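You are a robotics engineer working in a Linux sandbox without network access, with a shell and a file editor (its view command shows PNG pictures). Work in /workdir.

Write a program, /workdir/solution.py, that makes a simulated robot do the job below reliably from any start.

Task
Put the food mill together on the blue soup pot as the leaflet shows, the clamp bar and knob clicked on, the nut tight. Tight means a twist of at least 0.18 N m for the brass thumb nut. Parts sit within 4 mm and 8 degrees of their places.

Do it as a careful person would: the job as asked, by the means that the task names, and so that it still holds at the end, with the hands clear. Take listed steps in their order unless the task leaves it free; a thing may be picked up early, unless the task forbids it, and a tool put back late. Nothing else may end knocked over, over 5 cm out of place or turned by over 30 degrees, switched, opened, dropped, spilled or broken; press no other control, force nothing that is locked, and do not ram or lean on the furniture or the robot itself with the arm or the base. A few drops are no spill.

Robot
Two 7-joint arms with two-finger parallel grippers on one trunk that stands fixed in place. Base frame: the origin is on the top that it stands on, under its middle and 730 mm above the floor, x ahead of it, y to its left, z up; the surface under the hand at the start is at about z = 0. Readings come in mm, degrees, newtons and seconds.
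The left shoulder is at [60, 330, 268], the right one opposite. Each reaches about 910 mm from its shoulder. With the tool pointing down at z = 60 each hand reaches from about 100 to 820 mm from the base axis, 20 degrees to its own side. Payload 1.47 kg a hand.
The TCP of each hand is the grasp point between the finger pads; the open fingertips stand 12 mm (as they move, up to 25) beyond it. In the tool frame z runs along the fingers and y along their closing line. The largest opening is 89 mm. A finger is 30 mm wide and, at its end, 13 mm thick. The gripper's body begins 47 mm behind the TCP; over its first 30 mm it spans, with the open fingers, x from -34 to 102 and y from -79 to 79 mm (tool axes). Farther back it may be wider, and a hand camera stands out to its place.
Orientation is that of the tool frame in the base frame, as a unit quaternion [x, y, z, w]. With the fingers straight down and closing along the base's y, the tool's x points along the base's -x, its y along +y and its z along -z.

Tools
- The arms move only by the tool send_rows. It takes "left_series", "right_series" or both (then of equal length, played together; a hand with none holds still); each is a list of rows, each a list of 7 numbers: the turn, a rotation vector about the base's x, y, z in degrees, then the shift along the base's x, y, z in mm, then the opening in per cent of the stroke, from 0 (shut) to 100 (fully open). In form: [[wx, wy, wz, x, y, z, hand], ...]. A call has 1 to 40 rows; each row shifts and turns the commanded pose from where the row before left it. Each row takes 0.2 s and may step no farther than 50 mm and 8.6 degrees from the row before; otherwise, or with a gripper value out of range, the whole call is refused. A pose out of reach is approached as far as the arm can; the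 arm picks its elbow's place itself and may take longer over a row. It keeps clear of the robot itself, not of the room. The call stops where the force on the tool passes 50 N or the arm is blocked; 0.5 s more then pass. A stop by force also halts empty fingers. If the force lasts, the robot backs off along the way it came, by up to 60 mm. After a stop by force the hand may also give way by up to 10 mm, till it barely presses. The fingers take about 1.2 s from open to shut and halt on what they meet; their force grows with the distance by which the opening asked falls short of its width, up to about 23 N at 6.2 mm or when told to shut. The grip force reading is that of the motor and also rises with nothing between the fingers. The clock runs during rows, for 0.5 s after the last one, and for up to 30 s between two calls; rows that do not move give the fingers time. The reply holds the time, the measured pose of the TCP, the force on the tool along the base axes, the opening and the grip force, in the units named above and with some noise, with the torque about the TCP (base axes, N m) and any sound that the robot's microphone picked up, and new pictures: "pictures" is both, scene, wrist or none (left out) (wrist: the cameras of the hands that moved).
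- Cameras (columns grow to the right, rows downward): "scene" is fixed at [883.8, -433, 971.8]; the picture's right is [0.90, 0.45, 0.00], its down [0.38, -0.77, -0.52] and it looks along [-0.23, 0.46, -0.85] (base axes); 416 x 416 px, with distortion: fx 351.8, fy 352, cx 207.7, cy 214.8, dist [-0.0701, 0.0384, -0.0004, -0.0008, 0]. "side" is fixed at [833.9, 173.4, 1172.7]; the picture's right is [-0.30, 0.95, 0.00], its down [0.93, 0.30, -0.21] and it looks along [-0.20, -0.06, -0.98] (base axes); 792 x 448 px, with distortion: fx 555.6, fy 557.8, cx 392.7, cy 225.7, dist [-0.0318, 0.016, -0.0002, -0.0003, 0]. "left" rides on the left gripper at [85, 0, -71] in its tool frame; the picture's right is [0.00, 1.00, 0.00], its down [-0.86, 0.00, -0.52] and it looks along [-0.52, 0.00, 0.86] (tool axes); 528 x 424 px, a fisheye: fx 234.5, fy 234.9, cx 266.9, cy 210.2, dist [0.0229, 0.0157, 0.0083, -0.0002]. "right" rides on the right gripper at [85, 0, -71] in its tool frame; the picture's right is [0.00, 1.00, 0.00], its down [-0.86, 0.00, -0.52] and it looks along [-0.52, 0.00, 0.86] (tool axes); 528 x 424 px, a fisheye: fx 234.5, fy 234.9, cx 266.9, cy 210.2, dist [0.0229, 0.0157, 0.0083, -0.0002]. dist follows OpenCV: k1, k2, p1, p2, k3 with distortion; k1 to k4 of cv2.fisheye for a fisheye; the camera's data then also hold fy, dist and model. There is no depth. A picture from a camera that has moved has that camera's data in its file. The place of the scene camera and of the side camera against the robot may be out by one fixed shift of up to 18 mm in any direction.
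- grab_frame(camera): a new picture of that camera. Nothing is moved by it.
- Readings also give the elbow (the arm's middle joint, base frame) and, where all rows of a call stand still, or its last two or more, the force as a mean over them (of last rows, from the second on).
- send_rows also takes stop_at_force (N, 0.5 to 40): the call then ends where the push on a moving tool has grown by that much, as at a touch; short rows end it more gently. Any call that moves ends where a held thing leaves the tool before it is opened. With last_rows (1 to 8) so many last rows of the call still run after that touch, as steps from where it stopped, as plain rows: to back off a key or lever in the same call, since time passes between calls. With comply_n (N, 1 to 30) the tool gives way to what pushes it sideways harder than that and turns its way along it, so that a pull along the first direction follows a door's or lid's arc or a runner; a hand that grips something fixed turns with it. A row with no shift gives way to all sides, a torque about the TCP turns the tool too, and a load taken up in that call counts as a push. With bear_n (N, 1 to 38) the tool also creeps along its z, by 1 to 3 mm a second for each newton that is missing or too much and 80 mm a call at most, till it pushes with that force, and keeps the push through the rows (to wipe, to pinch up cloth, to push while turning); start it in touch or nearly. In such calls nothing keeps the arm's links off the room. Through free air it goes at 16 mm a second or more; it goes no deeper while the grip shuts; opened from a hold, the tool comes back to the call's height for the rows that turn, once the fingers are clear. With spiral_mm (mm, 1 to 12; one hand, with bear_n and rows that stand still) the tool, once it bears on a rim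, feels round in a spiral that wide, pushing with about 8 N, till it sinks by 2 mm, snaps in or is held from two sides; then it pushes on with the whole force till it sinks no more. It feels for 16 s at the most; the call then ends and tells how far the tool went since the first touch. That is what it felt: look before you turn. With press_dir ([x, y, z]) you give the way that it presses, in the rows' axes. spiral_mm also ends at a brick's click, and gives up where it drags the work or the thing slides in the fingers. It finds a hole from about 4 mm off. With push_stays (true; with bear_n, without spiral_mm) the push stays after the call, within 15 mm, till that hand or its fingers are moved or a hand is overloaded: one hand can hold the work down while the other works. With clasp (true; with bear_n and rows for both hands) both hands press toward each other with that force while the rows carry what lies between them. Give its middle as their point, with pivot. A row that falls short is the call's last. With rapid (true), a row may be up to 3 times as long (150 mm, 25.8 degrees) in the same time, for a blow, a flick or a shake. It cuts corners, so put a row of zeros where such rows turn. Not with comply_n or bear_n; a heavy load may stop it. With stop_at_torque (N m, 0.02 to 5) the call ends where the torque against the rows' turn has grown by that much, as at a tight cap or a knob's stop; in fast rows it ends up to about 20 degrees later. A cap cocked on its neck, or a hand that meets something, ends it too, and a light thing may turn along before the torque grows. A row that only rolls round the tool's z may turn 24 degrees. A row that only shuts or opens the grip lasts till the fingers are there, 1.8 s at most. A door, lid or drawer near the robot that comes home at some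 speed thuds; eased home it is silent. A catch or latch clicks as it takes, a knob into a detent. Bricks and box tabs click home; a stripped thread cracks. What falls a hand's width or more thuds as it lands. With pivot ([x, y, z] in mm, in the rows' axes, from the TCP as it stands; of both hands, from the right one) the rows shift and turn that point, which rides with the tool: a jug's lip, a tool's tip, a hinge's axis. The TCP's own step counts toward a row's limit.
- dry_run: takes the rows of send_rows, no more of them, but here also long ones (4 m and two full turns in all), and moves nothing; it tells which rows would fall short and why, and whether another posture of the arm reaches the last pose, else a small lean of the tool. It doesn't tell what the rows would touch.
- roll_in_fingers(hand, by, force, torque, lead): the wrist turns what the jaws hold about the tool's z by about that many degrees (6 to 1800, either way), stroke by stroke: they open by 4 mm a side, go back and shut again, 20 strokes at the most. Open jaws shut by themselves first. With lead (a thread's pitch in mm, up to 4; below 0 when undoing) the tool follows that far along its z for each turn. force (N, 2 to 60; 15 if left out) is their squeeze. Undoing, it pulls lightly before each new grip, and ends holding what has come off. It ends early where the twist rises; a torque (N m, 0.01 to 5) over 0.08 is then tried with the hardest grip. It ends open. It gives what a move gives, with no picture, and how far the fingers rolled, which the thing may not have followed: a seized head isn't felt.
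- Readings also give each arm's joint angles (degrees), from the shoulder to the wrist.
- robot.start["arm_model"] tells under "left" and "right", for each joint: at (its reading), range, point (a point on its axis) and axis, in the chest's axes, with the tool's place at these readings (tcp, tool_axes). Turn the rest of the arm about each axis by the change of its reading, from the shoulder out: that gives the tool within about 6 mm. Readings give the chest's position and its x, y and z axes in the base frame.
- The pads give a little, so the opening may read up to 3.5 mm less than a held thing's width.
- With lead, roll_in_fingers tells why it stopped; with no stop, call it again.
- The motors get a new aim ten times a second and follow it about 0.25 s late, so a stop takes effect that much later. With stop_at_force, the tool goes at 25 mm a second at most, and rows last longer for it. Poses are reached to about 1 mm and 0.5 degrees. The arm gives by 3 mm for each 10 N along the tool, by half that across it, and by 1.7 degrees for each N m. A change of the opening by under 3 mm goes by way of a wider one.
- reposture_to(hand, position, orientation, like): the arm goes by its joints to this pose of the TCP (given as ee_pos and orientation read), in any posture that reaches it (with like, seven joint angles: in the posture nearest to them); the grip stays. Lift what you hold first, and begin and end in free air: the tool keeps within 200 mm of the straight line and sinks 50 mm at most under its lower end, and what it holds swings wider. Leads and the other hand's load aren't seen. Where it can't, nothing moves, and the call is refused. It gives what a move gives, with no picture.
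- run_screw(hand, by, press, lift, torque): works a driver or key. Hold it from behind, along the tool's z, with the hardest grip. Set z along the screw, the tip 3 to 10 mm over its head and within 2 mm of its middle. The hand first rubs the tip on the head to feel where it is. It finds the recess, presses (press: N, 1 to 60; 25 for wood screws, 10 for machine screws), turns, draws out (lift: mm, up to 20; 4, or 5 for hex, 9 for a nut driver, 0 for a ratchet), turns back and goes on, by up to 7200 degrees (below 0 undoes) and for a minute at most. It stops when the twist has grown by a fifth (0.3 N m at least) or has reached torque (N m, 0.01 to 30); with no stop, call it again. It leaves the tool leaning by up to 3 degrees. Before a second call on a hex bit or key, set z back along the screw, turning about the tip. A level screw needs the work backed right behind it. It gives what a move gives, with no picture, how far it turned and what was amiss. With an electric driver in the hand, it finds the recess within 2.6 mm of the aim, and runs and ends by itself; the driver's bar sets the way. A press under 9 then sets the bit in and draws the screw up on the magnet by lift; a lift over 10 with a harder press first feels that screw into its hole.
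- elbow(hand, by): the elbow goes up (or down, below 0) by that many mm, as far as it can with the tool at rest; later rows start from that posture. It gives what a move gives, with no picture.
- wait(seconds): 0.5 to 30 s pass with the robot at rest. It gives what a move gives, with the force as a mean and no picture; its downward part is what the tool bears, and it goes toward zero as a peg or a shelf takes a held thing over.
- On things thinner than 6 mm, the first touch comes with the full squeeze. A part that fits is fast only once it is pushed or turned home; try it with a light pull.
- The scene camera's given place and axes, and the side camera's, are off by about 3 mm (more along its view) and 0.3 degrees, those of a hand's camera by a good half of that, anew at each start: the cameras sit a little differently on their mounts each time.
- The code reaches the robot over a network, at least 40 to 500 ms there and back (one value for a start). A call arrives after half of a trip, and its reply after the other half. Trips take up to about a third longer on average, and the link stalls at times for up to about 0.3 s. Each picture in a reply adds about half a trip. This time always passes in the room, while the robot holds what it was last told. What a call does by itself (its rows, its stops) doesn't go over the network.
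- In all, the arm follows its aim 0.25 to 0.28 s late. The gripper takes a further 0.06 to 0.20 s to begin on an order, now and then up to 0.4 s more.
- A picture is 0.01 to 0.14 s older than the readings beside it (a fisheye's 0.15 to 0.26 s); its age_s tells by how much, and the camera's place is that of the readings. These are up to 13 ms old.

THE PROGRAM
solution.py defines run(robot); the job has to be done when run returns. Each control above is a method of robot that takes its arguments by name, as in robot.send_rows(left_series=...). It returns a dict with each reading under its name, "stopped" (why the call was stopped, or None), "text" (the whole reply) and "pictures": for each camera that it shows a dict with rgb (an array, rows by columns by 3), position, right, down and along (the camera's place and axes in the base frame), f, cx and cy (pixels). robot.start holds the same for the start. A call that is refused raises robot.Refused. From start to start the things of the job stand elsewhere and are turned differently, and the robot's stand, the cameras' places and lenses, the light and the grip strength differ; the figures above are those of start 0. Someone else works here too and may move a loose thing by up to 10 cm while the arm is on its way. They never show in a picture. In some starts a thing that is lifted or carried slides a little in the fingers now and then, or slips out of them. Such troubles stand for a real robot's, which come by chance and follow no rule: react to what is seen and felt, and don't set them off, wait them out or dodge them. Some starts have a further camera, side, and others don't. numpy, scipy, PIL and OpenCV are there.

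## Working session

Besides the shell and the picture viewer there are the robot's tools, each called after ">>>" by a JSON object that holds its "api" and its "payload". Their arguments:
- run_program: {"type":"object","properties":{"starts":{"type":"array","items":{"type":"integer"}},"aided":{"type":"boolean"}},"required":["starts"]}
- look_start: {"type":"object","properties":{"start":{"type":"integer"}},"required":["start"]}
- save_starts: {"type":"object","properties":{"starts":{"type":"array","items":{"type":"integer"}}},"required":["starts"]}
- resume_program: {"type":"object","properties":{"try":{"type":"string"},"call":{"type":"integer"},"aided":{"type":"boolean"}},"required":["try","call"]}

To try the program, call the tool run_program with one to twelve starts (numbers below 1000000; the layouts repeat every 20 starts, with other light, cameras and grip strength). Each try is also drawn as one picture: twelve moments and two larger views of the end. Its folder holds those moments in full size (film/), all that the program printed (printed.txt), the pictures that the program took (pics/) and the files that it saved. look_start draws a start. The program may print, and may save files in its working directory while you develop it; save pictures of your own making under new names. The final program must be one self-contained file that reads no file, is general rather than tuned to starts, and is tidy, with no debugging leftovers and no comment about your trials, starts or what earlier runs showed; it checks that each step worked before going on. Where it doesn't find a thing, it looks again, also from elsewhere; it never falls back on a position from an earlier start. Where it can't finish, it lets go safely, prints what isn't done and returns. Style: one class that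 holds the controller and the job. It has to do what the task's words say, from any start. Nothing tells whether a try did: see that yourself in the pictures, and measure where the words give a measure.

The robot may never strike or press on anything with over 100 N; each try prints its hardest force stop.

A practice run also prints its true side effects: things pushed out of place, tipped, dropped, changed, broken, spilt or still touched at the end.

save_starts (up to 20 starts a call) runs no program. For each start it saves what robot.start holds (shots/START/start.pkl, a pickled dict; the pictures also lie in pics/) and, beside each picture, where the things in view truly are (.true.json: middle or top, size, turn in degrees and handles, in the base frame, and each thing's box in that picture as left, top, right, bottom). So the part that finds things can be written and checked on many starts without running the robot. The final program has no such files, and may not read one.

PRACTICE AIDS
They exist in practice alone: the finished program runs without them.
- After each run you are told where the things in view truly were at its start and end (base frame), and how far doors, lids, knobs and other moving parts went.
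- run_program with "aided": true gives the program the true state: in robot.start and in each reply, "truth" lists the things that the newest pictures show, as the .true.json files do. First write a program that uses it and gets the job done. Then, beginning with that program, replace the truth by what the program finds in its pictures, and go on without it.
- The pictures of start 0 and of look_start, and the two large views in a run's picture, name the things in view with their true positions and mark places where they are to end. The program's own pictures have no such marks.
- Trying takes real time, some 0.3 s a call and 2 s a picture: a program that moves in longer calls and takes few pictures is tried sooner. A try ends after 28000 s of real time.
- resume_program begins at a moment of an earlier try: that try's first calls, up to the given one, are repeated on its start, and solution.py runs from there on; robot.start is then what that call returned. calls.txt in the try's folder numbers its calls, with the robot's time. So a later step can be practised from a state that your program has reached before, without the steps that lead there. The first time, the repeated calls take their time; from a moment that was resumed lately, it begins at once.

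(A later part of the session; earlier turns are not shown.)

```bash
cd /workdir && cat src/c_vision.py src/d_planning.py
```

```text
# --------------------------------------------------------------------------------------- vision

CHANNELS = np.array([[1 / 3, 1 / 3, 1 / 3], [1.2, -1.2, 0], [0.8, 0.8, -1.6]], np.float32)
SPAN = 280


def slopes_of(rgb):
    """The gradients of brightness and colour along columns and rows, as shares of the brightness."""
    smooth = cv2.GaussianBlur(rgb, (0, 0), 0.6) @ CHANNELS.T
    scale = 1 / (cv2.GaussianBlur(smooth[..., 0], (0, 0), 2.0) + 40)[..., None]
    return [cv2.Scharr(smooth, cv2.CV_32F, *order) * scale / 32 for order in ((1, 0), (0, 1))]


def chroma_of(rgb):
    logs = np.log(cv2.GaussianBlur(rgb, (0, 0), 0.8) + 6)
    return logs[..., :2] - logs[..., 1:]


def make_view(picture, tool, mount, gap=None):
    """A hand camera's picture with its pose, its gradients, and the posed solids that cover part of it."""
    rgb, camera = picture["rgb"].astype(np.float32), tool @ mount
    covers = [] if gap is None else [(solid(boxes=finger_boxes(gap, 1), step=50), tool)]
    return SimpleNamespace(rgb=rgb, slopes=slopes_of(rgb), tool=tool, camera=camera, eye=camera[:3, 3], covers=covers,
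                           k=picture["dist"], focal=np.array([picture["f"], picture["fy"]]),
                           centre=np.array([picture["cx"], picture["cy"]]) - 0.5, overhead=None)


def find_mount(pictures):
    """How a hand's camera sits on its tool, from pictures of the open fingers."""
    views = [make_view(picture, shift(), MOUNT) for picture in pictures]
    offset, _ = fit_edges(finger_outline(), shift(), views, (3, 3, 3, 0.1, 0.1, 0.15), (10, 4, 2, 2))
    return inverse(offset) @ MOUNT


def counter_chroma(views):
    """The counter's colour as the camera of these views renders it."""
    grid = np.stack(np.meshgrid(np.arange(280, 660, 8.0), np.arange(-450, 450, 8.0), 0), axis=-1).reshape(-1, 3)
    seen = np.vstack([sample(chroma_of(view.rgb), project(view, grid))[in_sight(view, grid)] for view in views])
    chroma = np.median(seen[seen.sum(axis=1) < np.percentile(seen.sum(axis=1), 20) + 0.2], axis=0)
    for _ in range(8):
        chroma = np.average(seen, axis=0, weights=np.exp(-((seen - chroma) ** 2).sum(axis=1) / 0.04 ** 2) + 1e-12)
    return chroma


def add_colours(view, counter):
    """Give a view its maps of red, brass, grey, wood and fine texture."""
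    warm, yellow = np.moveaxis(chroma_of(view.rgb) - counter.astype(np.float32), -1, 0)
    red = np.clip((warm - 0.45) / 0.3, 0, 1)
    brass = np.clip((yellow - 1.2 * warm - 0.2) / 0.25, 0, 1)
    grey = np.clip((-yellow - 0.015) / 0.05, 0, 1) * (1 - red)
    wood = np.clip((warm + yellow - 0.15) / 0.15, 0, 1) * (1 - red) * (1 - brass)
    gx, gy = (slope[..., 0] for slope in view.slopes)
    xx, xy, yy = (cv2.GaussianBlur(product, (0, 0), 2.5) for product in (gx * gx, gx * gy, gy * gy))
    weaker = np.sqrt(np.maximum(xx + yy - np.hypot(xx - yy, 2 * xy), 0) / 2)
    busy = np.clip((weaker - 0.01) / 0.025, 0, 1) * (1 - red) * (1 - brass) * (1 - wood)
    view.colours = np.dstack([red, brass, grey, wood, busy])
    return view


def project(view, points):
    """The pixels of points in a fisheye view."""
    p = (points - view.eye) @ view.camera[:3, :3]
    radius = np.hypot(p[..., 0], p[..., 1]) + 1e-9
    angle = np.arctan2(radius, p[..., 2])
    square, k = angle * angle, view.k
    bent = angle * (1 + square * (k[0] + square * (k[1] + square * (k[2] + square * k[3]))))
    return p[..., :2] * (bent / radius)[..., None] * view.focal + view.centre


def sample(image, pixels):
    """The image's values at an array of pixels with two or three dimensions."""
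    flat = pixels.reshape(len(pixels), -1, 2).astype(np.float32)
    values = cv2.remap(image, flat, None, cv2.INTER_LINEAR)
    return values.reshape(pixels.shape[:-1] + image.shape[2:])


def in_sight(view, points, others=()):
    """Which of the points lie in the picture, hidden by neither the view's covers nor the others."""
    pixels = project(view, points)
    seen = (np.linalg.norm(pixels - view.centre, axis=1) < 258) & (pixels[:, 1] > 4) & (pixels[:, 1] < 335)
    rays = unit(points - view.eye)
    for model, pose in [*view.covers, *others]:
        towards = carry(pose, model.middle) - view.eye
        near = seen & (towards @ towards - (rays @ towards) ** 2 < model.radius ** 2 + 4)
        if near.any():
            back = inverse(pose)
            seen[near] = ~hidden(model, carry(back, points[near]), carry(back, view.eye))
    return seen


def edge_evidence(model, pose, view, reach, others, pivot):
    """For each visible edge point: how it moves with a shift and a turn, and the edges found across it."""
    points, tangents = visible_edges(model, carry(inverse(pose), view.eye))
    points, tangents = carry(pose, points), tangents @ pose[:3, :3].T
    seen = in_sight(view, points, others)
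    if not seen.any():
        return None
    points, tangents = points[seen], tangents[seen]
    offsets = np.arange(-2 * reach - 1, 2 * reach + 1.5) / 2
    pixels = project(view, points)
    by_axis = (project(view, points[:, None] + 0.1 * np.eye(3)) - pixels[:, None]) * 10
    along = np.einsum("na,nap->np", tangents, by_axis)
    share = np.minimum(np.linalg.norm(along, axis=1) * model.step / 2, 1)
    across = unit(along) @ np.array([[0.0, 1.0], [-1.0, 0.0]])
    motion = np.einsum("nap,np->na", by_axis, across)
    jacobian = np.c_[motion, np.cross(points - pivot, motion) * np.pi / 180]
    probes = pixels[:, None] + offsets[:, None] * across[:, None]
    gx, gy = (sample(slope, probes) for slope in view.slopes)
    square = ((gx * across[:, :1, None] + gy * across[:, 1:, None]) ** 2).sum(axis=2)
    strength = np.sqrt(square) * (square / ((gx * gx + gy * gy).sum(axis=2) + 1e-12)) ** 2
    left, here, right = np.sqrt(square[:, :-2]), np.sqrt(square[:, 1:-1]), np.sqrt(square[:, 2:])
    peak = (here > left) & (here >= right)
    places = offsets[1:-1] + peak * 0.25 * (right - left) / np.maximum(2 * here - left - right, 1e-9)
    strength = strength[:, 1:-1] ** 1.5
    return jacobian, places, peak * strength / (strength + 0.025 ** 1.5), share


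def fit_together(things, views, spread, reaches=(8, 4, 2), others=(), frame=None):
    """Move posed models as one body onto the views' edges.

    spread: how far they may be off along and about the frame's axes (the base's, at the first thing's middle).
    Gives the motion and the share of their edges that the pictures bear out.
    """
    frame = shift(*carry(things[0][1], things[0][0].middle)) if frame is None else frame
    axes = np.kron(np.eye(2), frame[:3, :3])
    prior = axes @ np.diag(1 / np.square(spread)) @ axes.T
    motion, total, score = np.eye(4), np.zeros(6), 0.0
    for reach in reaches:
        pivot = carry(motion, frame[:3, 3])
        moved = [(model, motion @ pose) for model, pose in things]
        found = [edge_evidence(*thing, view, reach, [*others, *moved[:i], *moved[i + 1:]], pivot)
                 for i, thing in enumerate(moved) for view in views]
        if not any(found):
            return motion, 0.0
        jacobian, places, strength, share = (np.concatenate(item) for item in zip(*filter(None, found)))
        change = np.zeros(6)
        for width in np.geomspace(reach / 2, max(reach / 5, 0.6), 8):
            belief = strength * np.exp(-0.5 * ((places - (jacobian @ change)[:, None]) / width) ** 2)
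            mass = belief.sum(axis=1) + 1e-9
            weighted = jacobian.T * (share * mass / (mass + 0.25)) / (6 * width ** 2 + 2)
            change = np.linalg.solve(weighted @ jacobian + prior,
                                     weighted @ ((belief * places).sum(axis=1) / mass) - prior @ total)
        near = strength * np.exp(-0.5 * ((places - (jacobian @ change)[:, None]) / 0.8) ** 2)
        score = float(near.max(axis=1) @ share / (share.sum() + 5))
        motion = shift(*(pivot + change[:3])) @ turn(change[3:]) @ shift(*-pivot) @ motion
        total += change
    return motion, score


def fit_edges(model, pose, views, spread, reaches=(8, 4, 2), others=(), frame=None):
    motion, score = fit_together([(model, pose)], views, spread, reaches, others, frame)
    return motion @ pose, score


def thinned(points, most):
    return points[np.linspace(0, len(points) - 1, min(most, len(points))).astype(int)]


def colour_share(model, pose, views, others=()):
    """How much of the model's patch shows its colour."""
    if model.colour is None:
        return 1.0
    patch = carry(pose, thinned(model.patch, 200))
    values = np.concatenate([sample(view.colours, project(view, patch))[in_sight(view, patch, others), model.colour - RED]
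                             for view in views])
    return float(values.sum() / (len(values) + 10))


def overhead(view):
    """A view's edges in six directions and its colours, as a camera that looks straight down would see them."""
    if view.overhead is None:
        offsets = np.arange(-SPAN, SPAN + 1) / view.focal[0]
        rays = np.stack(np.meshgrid(offsets, offsets, -1.0, indexing="ij"), axis=-1)[:, :, 0]
        pixels = project(view, view.eye + rays)
        gy, gx = slopes_of(sample(view.rgb, pixels))
        xx, xy, yy = ((a * b).sum(axis=2) for a, b in ((gx, gx), (gx, gy), (gy, gy)))
        edges = []
        for angle in np.radians(range(0, 180, 30)):
            square = np.maximum(xx * math.sin(angle) ** 2 - xy * math.sin(2 * angle) + yy * math.cos(angle) ** 2, 0)
            strength = square * (square / (xx + yy + 1e-12)) ** 6
            edges.append(strength / (strength + 0.02 ** 2))
        maps = np.dstack([*edges, sample(view.colours, pixels)])
        view.overhead = (maps * 255).astype(np.uint8), rays[::5, ::5]
    return view.overhead


def layer_maker(views, xs, ys, floor, others, free):
    """Gives a function from a height to the views' mean overhead maps on the free part of a level grid that high."""
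    mask = free(np.stack(np.meshgrid(xs, ys, 0, indexing="ij"), axis=-1).reshape(-1, 3)).reshape(len(xs), len(ys))
    sources = []
    for view in views:
        maps, rays = overhead(view)
        drop = view.eye[2] - floor
        seen = in_sight(view, view.eye + rays.reshape(-1, 3) * drop, others).reshape(rays.shape[:2])
        weight = cv2.resize((seen / (rays * rays).sum(axis=2) ** 2).astype(np.float32), maps.shape[:2]) / drop
        size = int((xs[1] - xs[0]) * view.focal[0] / drop) + 1 | 1
        edges = cv2.dilate(maps[..., :RED].copy(), np.ones((size, size), np.uint8))
        sources.append((view, weight, np.moveaxis(np.dstack([edges, maps[..., RED:]]), -1, 0)))

    @functools.cache
    def layer(z):
        total, mass = np.zeros((BUSY + 1, len(xs), len(ys)), np.float32), np.full((len(xs), len(ys)), 2e-4, np.float32)
        for view, weight, maps in sources:
            scale = view.focal[0] / max(view.eye[2] - z, 1)
            rows, columns = (np.rint((axis - at) * scale + SPAN).astype(int) for axis, at in zip((xs, ys), view.eye))
            i, j = (slice(*np.searchsorted(index, (0, 2 * SPAN))) for index in (rows, columns))
            part = weight[rows[i]][:, columns[j]]
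            total[:, i, j] += maps[:, rows[i]][:, :, columns[j]] * part
            mass[i, j] += part
        return (total * mask / mass).astype(np.uint8)
    return layer


def marks(model, rest):
    """A model lying on z = 0 about the z axis: its pose, and its edges and colour as rows of x, y, z, channel."""
    skin = carry(rest, model.skin)
    pose = shift(*-carry(rest, model.middle)[:2], -skin[:, 2].min()) @ rest
    points, tangents = visible_edges(model, carry(inverse(pose), (1, 1, 400)))
    tangents = tangents @ pose[:3, :3].T
    edges = np.c_[carry(pose, points), np.rint(np.arctan2(tangents[:, 1], tangents[:, 0]) * 6 / np.pi) % 6]
    groups = [thinned(edges[(np.abs(tangents[:, 2]) < 0.9) & (edges[:, 2] < 110)], 50)]
    if model.colour is not None:
        groups.append(np.insert(carry(pose, thinned(model.patch, 24)), 3, model.colour, axis=1))
    return pose, groups


def guesses(model, views, window, floor, others, count, free=lambda points: np.ones(len(points), bool)):
    """The poses, with their middles in a window ((x, x), (y, y)), that match the views best at a rough look."""
    cell, rim = max(3.0, model.step), int(model.radius / max(3.0, model.step)) + 2
    xs, ys = (np.arange(low - rim * cell, high + rim * cell, cell) for low, high in window)
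    layer = layer_maker(views, xs, ys, floor, others, free)
    rows, columns, found = len(xs) - 2 * rim, len(ys) - 2 * rim, []
    for rest in model.rests:
        pose, groups = marks(model, rest)
        score = np.ones((rows, columns), np.float32)
        for group in groups:
            total = np.zeros((rows, columns), np.uint16)
            for i, j, z, channel in np.rint(group / (cell, cell, 4, 1)).astype(int) + (rim, rim, 0, 0):
                total += layer(floor + 4 * z)[channel, i:i + rows, j:j + columns]
            score *= total / np.float32(255 * len(group)) + np.float32(0.1)
        for _ in range(3):
            i, j = np.unravel_index(score.argmax(), score.shape)
            found.append((score[i, j], shift(xs[i + rim], ys[j + rim], floor) @ pose))
            score[max(i - 8, 0):i + 9, max(j - 8, 0):j + 9] = 0
    chosen = []
    for _, pose in sorted(found, key=lambda item: -item[0]):
        close = [other for other in chosen if np.linalg.norm(carry(pose - other, model.middle)) < 40]
        if len(close) < count / 2 and len(chosen) < count and all(misfit(model, pose, other) > 1 for other in close):
            chosen.append(pose)
    return chosen


def misfit(model, a, b):
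    """How far two poses of a model differ, in steps that an edge fit can bridge."""
    return max(np.linalg.norm(carry(a - b, model.middle)) / 8, askew(a, b) / 20)


def best_views(model, pose, views, others, count=3):
    """The views that show most of a model, and largest."""
    skin = carry(pose, thinned(model.skin, 60))
    worth = [in_sight(view, skin, others).mean() ** 2 / np.linalg.norm(skin[0] - view.eye) for view in views]
    return [views[i] for i in np.argsort(worth)[::-1][:count] if worth[i] > 0.15 * max(worth)]


def refine(model, poses, views, spread, others=(), plausible=lambda pose: True):
    """Fit each of the poses; gives the best plausible one and its score."""
    best = None, 0.0
    for pose in poses:
        useful = best_views(model, pose, views, others, 3 if model.radius < 150 else 8)
        if useful:
            pose, score = fit_edges(model, pose, useful, spread, (6, 4, 2, 2), others)
            share = colour_share(model, pose, useful, others)
            score *= min(1, 0.15 + share * (2.5 if model.colour == GREY else 1.4))
            best = (pose, score) if score > best[1] and plausible(pose) else best
    return best


# ------------------------------------------------------------------------------------- planning

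HANDS = {"left": 1, "right": -1}
DOWN = turn(Y * 180)
CELL, CORNER, CELLS = 2.0, np.array([-100.0, -900.0]), (520, 940)
PITCHES = (0, 10, -10, 20, -20, 32, -32, 45, -45, 56, -56, 66, -66)


def hold(width, span, frames, cost=0):
    """Where a part may be gripped: it is width thick over a span of the z axis of each of the frames."""
    return SimpleNamespace(width=width, span=span, frames=frames, cost=cost)


def part(base, seat, gates, *holds):
    """A part sits at seat on its base; on the way down it is lined up at the gates, which are heights above the seat."""
    return SimpleNamespace(base=base, seat=shift(*seat), gates=gates, holds=holds)


RIM = [turn(Z * bearing) @ shift(82, 0, 65) @ turn(Y * 18) @ turn(Z * side)
       for bearing in range(50, 311, 20) for side in (90, -90)]
PARTS = {
    "hopper": part("pot", (0, 0, 70.3), (45, 23), hold(6, (-28, 4), RIM)),
    "disc": part("hopper", (0, 0, 2.5), (90, 8), hold(11.6, (4, 24), turned(AROUND))),
    "paddle": part("disc", (0, 0, 3.2), (85, 17), hold(12.4, (54, 88), turned(AROUND))),
    "spring": part("paddle", (0, 0, 31), (100, 86, 61), hold(19.6, (1, 29), turned(AROUND))),
    "bar": part("paddle", (0, 0, 54.5), (78, 53, 28, 14), hold(26.6, (10, 30), turned((0, 180)))),
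    "crank": part("paddle", (0, 0, 88), (45, 29, 16), hold(22, (0, 13.8), turned((0, 180))),
                  hold(7.6, (4, 28), [shift(62) @ frame for frame in turned(AROUND)], 7)),
    "nut": part("paddle", (0, 0, 109), (26, 8), hold(26.6, (0, 15.6), turned(AROUND))),
    "knob": part("crank", (62, 0, 5.3), (46, 29), hold(25.6, (6, 34), turned(AROUND))),
}


def cells(points):
    return tuple(np.clip((points[:, :2] - CORNER) / CELL, 0, np.subtract(CELLS, 1)).astype(int).T)


def terrain(things, wall):
    """A map of the greatest height of the things at each place, with a wall beyond a given y."""
    heights = np.zeros(CELLS, np.float32)
    for model, pose in things:
        points = carry(pose, model.skin).astype(np.float32)
        np.maximum.at(heights, cells(points), points[:, 2])
    heights[:, CORNER[1] + CELL * np.arange(CELLS[1]) > wall] = 900
    return cv2.dilate(heights, np.ones((3, 3), np.uint8))


def widened(heights, margin):
    size = 2 * round(margin / CELL) + 1
    return cv2.dilate(heights, cv2.getStructuringElement(cv2.MORPH_ELLIPSE, (size, size)))


def headroom(heights, points):
    return float((points[:, 2] - heights[cells(points)]).min())


@functools.cache
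def gripper(narrow, wide):
    """The room that the gripper takes while its opening goes from narrow to wide, with a margin round its body."""
    fingers = [np.array([np.minimum(a[0], b[0]), np.maximum(a[1], b[1])])
               for a, b in zip(finger_boxes(narrow), finger_boxes(wide))]
    body = [box((-35, 36), (-55, 55), (-80, -45)), box((-41, 41), (-57, 57), (-200, -80)), box((-11, 11), (-89, 89), (-92, -42)),
            box((-62, -35), (-22, 22), (-126, -74)), box((36, 114), (-22, 22), (-130, -58))]
    model = solid(boxes=fingers + body, step=50)
    model.skin = np.vstack([surface(solid(boxes=fingers[:4], step=50), 4), surface(model, 10)])
    return model


def posture(shoulder, tool):
    """The arm with its elbow up: its stretch, the twist, bend and roll of its wrist, and points under its links."""
    along = tool[:3, 2]
    flange = tool[:3, 3] - 246.8 * along
    fore = unit((flange - shoulder) * (1, 1, 0))
    for _ in range(5):
        out = unit(fore - (fore @ along) * along)
        wrist = flange - 76 * out
        stretch = float(np.linalg.norm(wrist - shoulder))
        side = unit(np.array([shoulder[1] - wrist[1], wrist[0] - shoulder[0], 0.0]))
        cos = np.clip((297.7 ** 2 + stretch ** 2 - 351.2 ** 2) / (2 * 297.7 * stretch), -1, 1)
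        elbow = shoulder + 297.7 * carry(turn(side * -math.degrees(math.acos(cos))), unit(wrist - shoulder))
        fore = carry(turn(side * 12.75), unit(wrist - elbow))
    hinge = np.cross(out, along)
    axes = np.vstack([between(elbow, wrist, 40), wrist, between(flange - 60 * along, flange + 100 * along, 40)])
    skirt = np.array([(0, 0, -60), (45, 0, -40), (-45, 0, -40), (0, 45, -40), (0, -45, -40)])
    return SimpleNamespace(stretch=stretch, elbow=elbow, twist=angle_between(hinge, side), bend=angle_between(fore, along),
                           roll=heading((out @ tool[:3, 0], hinge @ tool[:3, 0])),
                           links=(axes[:, None] + skirt).reshape(-1, 3))


def strain(shoulder, tool, rise, heights):
    """The cost of a tool pose to an arm that must also lift it by rise; infinite where it can't."""
    cost = angle_between(tool[:3, 2], -Z) / 25
    for arm in (posture(shoulder, tool), posture(shoulder, shift(z=rise) @ tool)):
        if not (230 < arm.stretch < 640 and 12 < arm.bend < 150 and arm.twist < 115 and abs(arm.roll) < 160
                and headroom(heights, arm.links) > 10):
            return math.inf
        cost += max(arm.stretch - 590, 0) / 40 + max(abs(arm.roll) - 110, 0) / 60 + max(30 - arm.bend, 0) / 20
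    return cost


@functools.cache
def pad_offsets(width, low, high, pitch):
    """The ways to lay the pads over a part's span at this pitch, as (cost, tool's pose in the frame), best first."""
    tip = fingertip(width)
    axis = between(Z * low, Z * high, 0.25)
    options = []
    for slide, depth in itertools.product((0, 5, -5, 10, -10), np.arange((high - low) / 2 + 1.5, -8, -1.5)):
        pose = shift(z=(low + high) / 2) @ turn(Y * pitch) @ DOWN @ shift(slide, 0, depth - tip)
        x, _, z = carry(inverse(pose), axis).T
        contact = 0.25 * np.sum((abs(x) < 14) & (z < tip - 0.5) & (z > tip - 40))
        if contact >= 7:
            options.append((100 / contact + abs(slide) * 0.15 + abs(pitch) / 12 + depth / 50, pose))
    return sorted(options, key=lambda option: option[0])


def plan_move(name, pose, goals, rise, arms, heights, failed):
    """The cheapest grasp that takes a part from its pose to one of the goals, given as (cost, pose).

    arms maps each hand to its shoulder and its tool's present pose; grasps like the failed ones cost more.
    The cost is infinite where there is none.
    """
    skin = thinned(MODELS[name].skin, 400)
    sites = [(spec, frame) for spec in PARTS[name].holds for frame in spec.frames]
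    best, known = SimpleNamespace(cost=math.inf), {}

    def effort(hand, tool, lift):
        key = hand, lift, (np.rint(tool[:3] * (30, 30, 30, 0.2)) + 0.0).tobytes()
        if key not in known:
            known[key] = strain(arms[hand][0], tool, lift, heights)
        return known[key]

    def clear(tool, width, play):
        return headroom(heights, carry(tool, gripper(width + 4, width + play).skin)) > 1.2

    for pitch, (spec, frame), hand in itertools.product(PITCHES, sites, arms):
        offsets = pad_offsets(spec.width, *spec.span, pitch)
        usual = frame @ offsets[0][1]
        tool = pose @ usual
        if spec.cost + offsets[0][0] >= best.cost or tool[2, 2] > -0.35 or abs(tool[2, 1]) > 0.6:
            continue
        start = spec.cost + effort(hand, tool, 60) + 2 * abs(tool[2, 1]) + apart(tool, arms[hand][1]) / 600
        start += askew(tool, arms[hand][1]) / 180 + sum(20 for other in failed if apart(tool, other) < 30 and askew(tool, other) < 40)
        if start + offsets[0][0] >= best.cost:
            continue
        ends = [(cost + effort(hand, goal @ usual, rise) + abs(wrap(yaw_of(goal) - yaw_of(pose))) / 360, goal)
                for cost, goal in goals]
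        ends = sorted((end for end in ends if end[0] < math.inf), key=lambda end: end[0])
        for (grip_cost, offset), (play, play_cost) in itertools.product(offsets, ((16, 0), (9, 1.5))) if ends else ():
            grip, cost = frame @ offset, start + grip_cost + play_cost
            if cost + ends[0][0] >= best.cost or not clear(pose @ grip, spec.width, play):
                continue
            if distance(gripper(spec.width + play, spec.width + play), carry(inverse(grip), skin)).min() < 0.3:
                continue
            for end_cost, goal in ends:
                if cost + end_cost < best.cost and clear(goal @ grip, spec.width, 12):
                    best = SimpleNamespace(cost=cost + end_cost, name=name, pose=pose, hand=hand, grip=grip, goal=goal,
                                           width=spec.width, gap=spec.width + play)
    return best


def plan_tightening(crank, shoulders, heights, wide):
    """The best way for one hand to turn the nut while the other, lying nearly level, holds the crank's pin."""
    best = SimpleNamespace(cost=math.inf)
    for turner, holder in itertools.permutations(HANDS):
        over = carry(crank, (0, 0, 45))
        twist = level(over, heading(over - shoulders[turner]) + 180) @ DOWN
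        for bearing, lean in itertools.product((0, 15, -15, 30, -30), (75, 82)):
            hold = (level(carry(crank, (62, 0, 26)), yaw_of(crank) + bearing) @ turn(Y * lean) @ turn(Z * 180) @ DOWN
                    @ shift(z=-14))
            cost = strain(shoulders[turner], twist, 20, heights) + abs(bearing) / 15 + (lean - 75) / 10
            for pose in (hold, hold @ shift(z=-60)):
                room = headroom(wide, posture(shoulders[holder], pose).links)
                cost += strain(shoulders[holder], pose, 0, heights) + max(60 - room, 0) / 15
            if cost < best.cost and headroom(heights, carry(hold, gripper(36, 36).skin)) > 3:
                best = SimpleNamespace(cost=cost, turner=turner, twist=twist, holder=holder, hold=hold)
    return best


def attitude(tool):
    """A tool's lean from straight down, as a rotation vector, and its yaw."""
    return rotation_of(swing(-Z, tool[:3, 2])), yaw_of(tool @ DOWN)


def route(shoulder, start, roll, goal, points, heights, step):
    """Poses from start, where the wrist stands at roll, to goal, lifted to keep the points and links over the heights."""
    (lean, yaw), (goal_lean, goal_yaw) = attitude(start), attitude(goal)
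    expected = posture(shoulder, goal).roll - roll + heading(goal[:3, 3] - shoulder) - heading(start[:3, 3] - shoulder)
    spin = expected + wrap(goal_yaw - yaw - expected)
    count = math.ceil(max(apart(start, goal) / step, math.hypot(spin, np.linalg.norm(goal_lean - lean)) * 4 / step, 1))
    poses = [placed(turn(lean + (goal_lean - lean) * share) @ turn(Z * (yaw + spin * share)) @ DOWN,
                    start[:3, 3] + (goal - start)[:3, 3] * share) for share in np.linspace(0, 1, count + 1)]
    needed = np.array([pose[2, 3] - min(headroom(heights, np.vstack([carry(pose, points), posture(shoulder, pose).links])), 0)
                       for pose in poses])
    index = np.arange(count + 1)
    for i, pose in enumerate(poses):
        pose[2, 3] = min(max(pose[2, 3], (needed - 0.8 * step * np.maximum(abs(index - i) - 1, 0)).max()), 420)
    return poses + [goal]


def rows_through(poses, step):
    """The turns and shifts, none longer than step, that lead from the first of the poses through the others."""
    rows = []
    for last, pose in itertools.pairwise(poses):
        change = np.r_[rotation_of(pose @ inverse(last)), (pose - last)[:3, 3]]
        count = math.ceil(max(askew(pose, last) / min(8.4, step / 3), apart(pose, last) / step, 1))
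        rows += [(change / count).tolist()] * count
    return rows


def likeliest_offset(misses):
    """Where a hole most likely lies from where it was seen, given the level offsets at which it was missed."""
    grid = np.stack(np.meshgrid(*[np.arange(-4, 4.1, 0.25)] * 2), axis=-1)
    chance = np.exp(-0.5 * (grid ** 2).sum(axis=2) / 1.2 ** 2)
    for miss in misses:
        chance *= 1 - 0.9 * np.exp(-(((grid - miss) ** 2).sum(axis=2) / 0.9 ** 2) ** 2)
    return grid.reshape(-1, 2)[cv2.GaussianBlur(chance, (0, 0), 2.5).argmax()]
```

```bash
cd /workdir && sed -n 1,360p src/e_job.py
```

```text
# ------------------------------------------------------------------------------------------ job

FLAT, FREE, STANDING = (8, 8, 0.01, 0.01, 0.01, 3), (6, 6, 6, 12, 12, 12), (2, 2, 2, 0.01, 0.01, 3)
FAINT, GLIMPSED, SEEN = 0.18, 0.25, 0.35
SURVEY = (((570, 130), (470, -400)), ((470, 290), (570, -230)), ((570, 450), (470, -60)))
ROUND, CLICKING = ("disc", "spring", "nut", "knob"), ("bar", "knob")
TWIST, THREAD = 0.27, 1.0


class FoodMillJob:
    """Drives the two arms and builds the mill. A step that can't be done raises RuntimeError."""

    def __init__(self, robot):
        self.robot, self.reading = robot, robot.start
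        chest = np.array(robot.start["chest position"])
        self.shoulders = {hand: chest + robot.start["arm_model"][hand]["point"][0] for hand in HANDS}
        self.aims = {hand: self.tool(hand) for hand in HANDS}
        self.opening = dict.fromkeys(HANDS, 100.0)
        self.sounds = []
        self.mounts, self.chromas = {}, {}
        self.counter, self.fixtures = None, []
        self.poses, self.false_sightings, self.failed_grasps = {}, [], []
        self.hopper_costs = []
        self.load, self.crank_holder = None, None
        self.built, self.nut_tight = [], False

    # ---- the arms

    def tool(self, hand):
        pose = shift(*self.reading[f"{hand}_ee_pos"])
        pose[:3, :3] = Rotation.from_quat(self.reading[f"{hand}_orientation"]).as_matrix()
        return pose

    def gap(self, hand):
        return self.reading[f"{hand}_finger_gap"]

    def joints(self, hand):
        return self.reading[f"{hand}_joint angles"]

    def note(self, reply):
        """Keep a reply's readings and sounds; tells whether the call ran to its end."""
        self.reading = reply
        self.sounds += re.findall(r"heard: (.*)", reply["text"])
        return not reply["stopped"]

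    def follow(self, paths, step=20, **options):
        """Move hands through their lists of poses; tells whether they got to the end.

        The joints stop a little off their aim at random, so only half of a small miss is made good by the next move.
        """
        series = {hand: rows_through([self.aims[hand], *poses], step) for hand, poses in paths.items()}
        count = max(1, *map(len, series.values()))
        series = {f"{hand}_series": [[*row, self.opening[hand]] for row in rows + [[0] * 6] * (count - len(rows))]
                  for hand, rows in series.items()}
        done = all(self.note(self.robot.send_rows(**{key: rows[i:i + 40] for key, rows in series.items()}, **options))
                   for i in range(0, count, 40))
        for hand, poses in paths.items():
            tool = self.tool(hand)
            if not done or apart(tool, [self.aims[hand], *poses][-1]) > 3.5:
                self.aims[hand] = tool
            elif poses:
                self.aims[hand] = midway(poses[-1], tool)
        return done

    def move(self, hand, pose, step=20, **options):
        return self.follow({hand: [pose]}, step, **options)

    def set_gap(self, hand, gap):
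        self.opening[hand] = float(min(100, gap / 0.89))
        self.follow({hand: []})

    def raise_elbow(self, hand):
        """Bring an elbow that has swung to the side back up, away from the wall and the things."""
        swing_before = math.inf
        while 16 < abs(self.joints(hand)[2]) < swing_before - 8:
            swing_before = abs(self.joints(hand)[2])
            self.note(self.robot.elbow(hand=hand, by=100))

    def outline(self, hand):
        """Points of the gripper and its load in the tool's frame."""
        gap = 2 * round(max(self.gap(hand), self.opening[hand] * 0.89) / 2)
        points = [gripper(gap, gap).skin]
        if self.load and self.load.hand == hand:
            points.append(carry(inverse(self.load.grip), thinned(MODELS[self.load.name].skin, 600)))
        return np.vstack(points)

    def travel(self, hand, goal, raised=False):
        """Go to a pose over everything in the way; with raised, end as far above it as that takes."""
        points, step = self.outline(hand), 20 if self.load else 32
        heights = widened(self.heights(), 16) + 14
        if raised:
            goal = shift(z=-min(headroom(heights, carry(goal, points)), 0)) @ goal
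        if apart(self.tool(hand), goal) > 130:
            heights = np.maximum(heights, terrain(self.things(*self.built), math.inf).max() + 14)
        self.raise_elbow(hand)
        for _ in range(2):
            poses = route(self.shoulders[hand], self.aims[hand], HANDS[hand] * self.joints(hand)[6], goal, points, heights, step)
            for leg in np.array_split(poses, math.ceil(len(poses) * step / 180)):
                before = self.aims[hand]
                if not self.follow({hand: list(leg)}, 1.4 * step):
                    break
                self.raise_elbow(hand)
            else:
                return
            if self.load and not self.holds():
                return
            self.move(hand, before, 12)
            self.raise_elbow(hand)
            heights = widened(heights, 10) + 30
        raise RuntimeError(f"the {hand} arm's way is blocked")

    def park(self, hand):
        """Take a hand to its own side of the counter."""
        side = HANDS[hand]
        home = level((420, self.counter[1, 3] + 420 * side, 340), 90 * side) @ DOWN
        if apart(self.tool(hand), home) > 20:
            self.opening[hand] = 100.0
            self.travel(hand, home)

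    def make_room(self, hand):
        self.park(next(other for other in HANDS if other != hand))

    # ---- the cameras

    def shots(self, hands):
        self.follow({hand: [] for hand in hands}, pictures="wrist")
        return [(hand, self.reading["pictures"][hand], self.tool(hand), self.gap(hand)) for hand in hands]

    def view_of(self, hand, picture, tool, gap):
        return add_colours(make_view(picture, tool, self.mounts[hand], gap), self.chromas[hand])

    def look(self, hand):
        view = self.view_of(*self.shots([hand])[0])
        if self.crank_holder:
            view.covers.append((gripper(8, 8), self.tool(self.crank_holder)))
        return view

    def look_from(self, hand, *poses):
        views = []
        for pose in poses:
            self.travel(hand, pose, raised=True)
            views.append(self.look(hand))
        return views

    def calibrate(self, shots):
        for hand in HANDS:
            own = [shot[1:] for shot in shots if shot[0] == hand]
            self.mounts[hand] = find_mount([picture for picture, _, _ in own])
            self.chromas[hand] = counter_chroma([make_view(picture, tool, self.mounts[hand], gap)
                                                 for picture, tool, gap in own])

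    def survey(self, nearer=0):
        """Views of the whole counter from both hands, from places that are nearer to the robot by so much."""
        if self.counter is not None:
            for hand in HANDS:
                self.park(hand)
        shots = self.shots(HANDS)
        for places in SURVEY:
            for hand in HANDS:
                self.raise_elbow(hand)
            self.follow({hand: [level((x - nearer, y, 290 + nearer / 3), 90 * side) @ DOWN]
                         for (hand, side), (x, y) in zip(HANDS.items(), places)}, 48)
            shots += self.shots(HANDS)
        if not self.mounts:
            self.calibrate(shots)
        return [self.view_of(*shot) for shot in shots]

    def over_mill(self):
        """Views into the mill from three sides."""
        over = carry(self.poses["pot"], Z * 235)
        hand = min(HANDS, key=lambda hand: np.linalg.norm(over - self.shoulders[hand]))
        self.make_room(hand)
        self.opening[hand] = 100.0
        return self.look_from(hand, *[level(over, heading(over - self.shoulders[hand]) + yaw) @ DOWN @ shift(-25)
                                      for yaw in (75, 180, 285)])

    def beside(self, hand, tool, offset):
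        """The tool pose moved along its closing line, to the side that suits the arm."""
        heights = self.heights()
        return min((tool @ shift(y=offset * side) for side in (1, -1)),
                   key=lambda pose: min(strain(self.shoulders[hand], pose, 0, heights), 50)
                   + apart(pose, self.tool(hand)) / 300 - min(headroom(heights, carry(pose, self.outline(hand))), 20) / 10)

    # ---- what is where

    def things(self, *without):
        held = self.load.name if self.load else None
        return [(MODELS[name], pose) for name, pose in self.poses.items() if name != held and name not in without]

    def heights(self, *without):
        return terrain(self.fixtures + self.things(*without), self.counter[1, 3] + 585)

    def on_counter(self, points, margin):
        x, y, _ = carry(inverse(self.counter), points).T
        return (x < -margin) & (abs(y) < 603 - margin)

    def map_counter(self, views):
        """Find the counter, the leaflet and the boards; tells whether all were there."""
        def match(name, window, floor=0):
            model = MODELS[name]
            return refine(model, guesses(model, views, window, floor, self.fixtures[:1], 5), views, FLAT, self.fixtures[:1])

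        self.fixtures = []
        counter, score = match("counter", ((420, 640), (-300, 300)))
        if score < GLIMPSED:
            return False
        front, middle = counter[:2, 3]
        for name, window, floor in (("leaflet", ((60, 380), (-400, 450)), 2.3), ("board", ((200, front), (middle, middle + 600)), 0),
                                    ("board", ((200, front), (middle - 600, middle)), 0)):
            pose, score = match(name, window, floor)
            if score < GLIMPSED:
                return False
            self.fixtures.append((MODELS[name], pose))
        ways = [board @ turn(Z * yaw) for _, board in self.fixtures[1:] for yaw in (0, 180)]
        self.fixtures.append((MODELS["fittings"], refine(MODELS["fittings"], ways, views, (1, 1, 0.1, 0.01, 0.01, 0.1))[0]))
        self.counter = counter
        return True

    def search(self, name, views, around=None, floor=4):
        """Look for a thing that lies at a floor's height, near a point or all over the counter; gives its pose and score."""
        model, others = MODELS[name], self.fixtures[:1] + self.things(name)
        front, middle = self.counter[:2, 3]
        window = ((150, front + 20), (middle - 603, middle + 603)) if around is None else [(at - 135, at + 135) for at in around[:2]]
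        false = [(model, pose) for other, pose in self.false_sightings if other == name][:-1]
        taken = terrain([(thing, shift(z=20) @ pose) for thing, pose in self.things(name, *self.built) + false], math.inf)

        def free(points):
            return self.on_counter(points, -5) & (taken[cells(points)] == 0)

        def plausible(pose):
            skin = carry(pose, model.skin)
            on_mill = self.built and np.linalg.norm(skin.mean(axis=0)[:2] - self.poses["pot"][:2, 3]) < 85
            return free(skin).mean() > 0.55 and -7 < skin[:, 2].min() < (190 if on_mill else 24)

        poses = guesses(model, views, window, floor, others, 10, free) + ([self.poses[name]] if name in self.poses else [])
        if floor > 50:
            poses.append(self.seat(name, self.yaws(name)[0]))
        pose, score = refine(model, poses, views, FREE, others, plausible)
        if score and name in END_FOR_END:
            pose, score = refine(model, [pose, pose @ END_FOR_END[name]], views, FREE, others, plausible)
        if score and name == "spring" and tilt_of(pose) > 90:
            pose = pose @ END_FOR_END[name]
        if score and tilt_of(pose) < 14:
            upright, upright_score = refine(model, [levelled(pose, model.middle)], views, STANDING, others)
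            pose = upright if upright_score > (0.8 if name == "spring" else 0.93) * score else pose
        return pose, score

    def take_stock(self, views):
        """Find all that isn't built yet on the counter; gives the scores."""
        scores = {}
        for name in ("pot", "hopper", "disc", "paddle", "bar", "knob", "nut", "crank", "spring"):
            if name not in self.built:
                pose, scores[name] = self.search(name, views)
                if scores[name] > GLIMPSED:
                    self.poses[name] = level((*pose[:2, 3], 0)) if name == "pot" else pose
        return scores

    def find(self, name):
        """Look over the counter and into the mill, again and from elsewhere, until a thing is found."""
        for nearer in (0, 120, -90):
            if name in self.poses:
                return
            views = self.survey(nearer)
            if self.built:
                self.track(views)
            best = max(self.take_stock(views)[name], GLIMPSED)
            if self.built and best < 0.55:
                views += self.over_mill()
                self.track(views)
                for floor in (4, 76, 92, 144):
                    pose, score = self.search(name, views, self.poses["pot"][:3, 3], floor)
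                    if score > best:
                        self.poses[name], best = pose, score
        if name not in self.poses:
            raise RuntimeError(f"the {name} is nowhere to be seen")

    def track(self, views):
        """Bring the poses of the mill as built so far up to date; tells whether it was found."""
        large = [name for name in self.built if name in ("hopper", "bar")] or ["pot"]
        motion, score = fit_together([(MODELS[name], self.poses[name]) for name in large], views,
                                     (4, 4, 0.3, 0.05, 0.05, 3), (10, 5, 3, 2))
        if score < GLIMPSED:
            model, known = MODELS[large[0]], self.poses[large[0]]
            window = [(at - 135, at + 135) for at in carry(known, model.middle)[:2]]
            pose, score = refine(model, guesses(model, views, window, known[2, 3], (), 5), views, FLAT)
            if score < GLIMPSED:
                return False
            motion = pose @ inverse(known)
        for name in self.built:
            self.poses[name] = motion @ self.poses[name]
        return True

    def measure(self, name, views):
        """Measure closely how a part that is built in stands."""
        model, known = MODELS[name], self.poses[name]
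        lean = {"paddle": 0.8, "crank": 0.3 if self.nut_tight else 3, "nut": 2}.get(name, 0.3)
        yaws = (0, 6, -6) if name in ("paddle", "crank") else (0,)
        pose, score = max((fit_edges(model, levelled(known, model.middle) @ turn(Z * yaw), views,
                                     (1.5, 1.5, 3 if name == "nut" else 0.7, lean, lean, 3), (4, 3, 2, 2), self.things(name))
                           for yaw in yaws), key=lambda fit: fit[1])
        if score > GLIMPSED:
            self.poses[name] = pose
        return score > GLIMPSED

    def seat(self, name, yaw):
        """Where a part belongs on the mill, turned to a yaw."""
        pose = self.poses[PARTS[name].base] @ PARTS[name].seat
        return pose @ turn(Z * (yaw - yaw_of(pose)))

    def yaws(self, name):
        """The yaws that the leaflet allows a part."""
        if name == "bar":
            return [yaw_of(self.poses["hopper"]) + half for half in (0, 180)]
        if name == "paddle":
            return [yaw_of(self.poses["hopper"]) - 90]
        return [yaw_of(self.poses["paddle"])] if name == "crank" else AROUND

    def nearest_seat(self, name, pose):
        return self.seat(name, min(self.yaws(name), key=lambda yaw: abs(wrap(yaw - yaw_of(pose)))))

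    def in_place(self, name):
        error = inverse(self.nearest_seat(name, self.poses[name])) @ self.poses[name]
        return (apart(error, shift()) < 3.5 and tilt_of(error) < 7
                and (name in ROUND or name == "hopper" or abs(yaw_of(error)) < 7))

    def goals(self, name):
        """The poses in which a part may be let go on the mill, each with a cost."""
        seats = [self.seat(name, yaw) for yaw in self.yaws(name)]
        if name == "spring":
            return [(drop / 8, seat @ shift(z=drop)) for drop in (12, 26, 40) for seat in seats]
        if name != "hopper":
            return [(0, seat) for seat in seats]
        if not self.hopper_costs:
            heights = terrain(self.fixtures, self.counter[1, 3] + 585)
            wide = widened(heights, 30)
            self.hopper_costs = [2 * plan_tightening(seat @ shift(z=93.7) @ turn(Z * -90), self.shoulders, heights, wide).cost
                                 if headroom(wide, carry(seat, MODELS[name].skin)) > 10 else math.inf for seat in seats]
        return list(zip(self.hopper_costs, seats))

    def resting_places(self, name):
        """Free, flat places that both hands reach, where a part may be stood upright for a new grasp."""
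        heights, model = self.heights(name), MODELS[name]
        square = np.ones((2 * int((np.linalg.norm(model.skin[:, :2], axis=1).max() + 25) / CELL) + 1,) * 2, np.uint8)
        high, low = cv2.dilate(heights, square), cv2.erode(heights, square)
        grid = np.stack(np.meshgrid(np.arange(360, 680, 20.0), np.arange(-400, 500, 20.0), 0), axis=-1).reshape(-1, 3)
        grid[:, 2] = high[cells(grid)]
        free = [at for at in grid[(grid[:, 2] < 10) & (grid[:, 2] - low[cells(grid)] < 1)] if self.on_counter(at, 70)]
        places = []
        for at in sorted(free, key=lambda at: max(np.linalg.norm((at - shoulder)[:2]) for shoulder in self.shoulders.values())):
            if len(places) < 5 and all(np.linalg.norm(at - other) > 70 for other in places):
                places.append(at)
        return [(rank / 2, level(at, yaw)) for rank, at in enumerate(places) for yaw in AROUND[::2]]

    # ---- picking a part up

    def best_move(self, name, pose, goals, rise, hands=HANDS, rough=False):
        arms = {hand: (self.shoulders[hand], self.tool(hand)) for hand in hands}
        heights = self.heights(name) - 500 * rough
```

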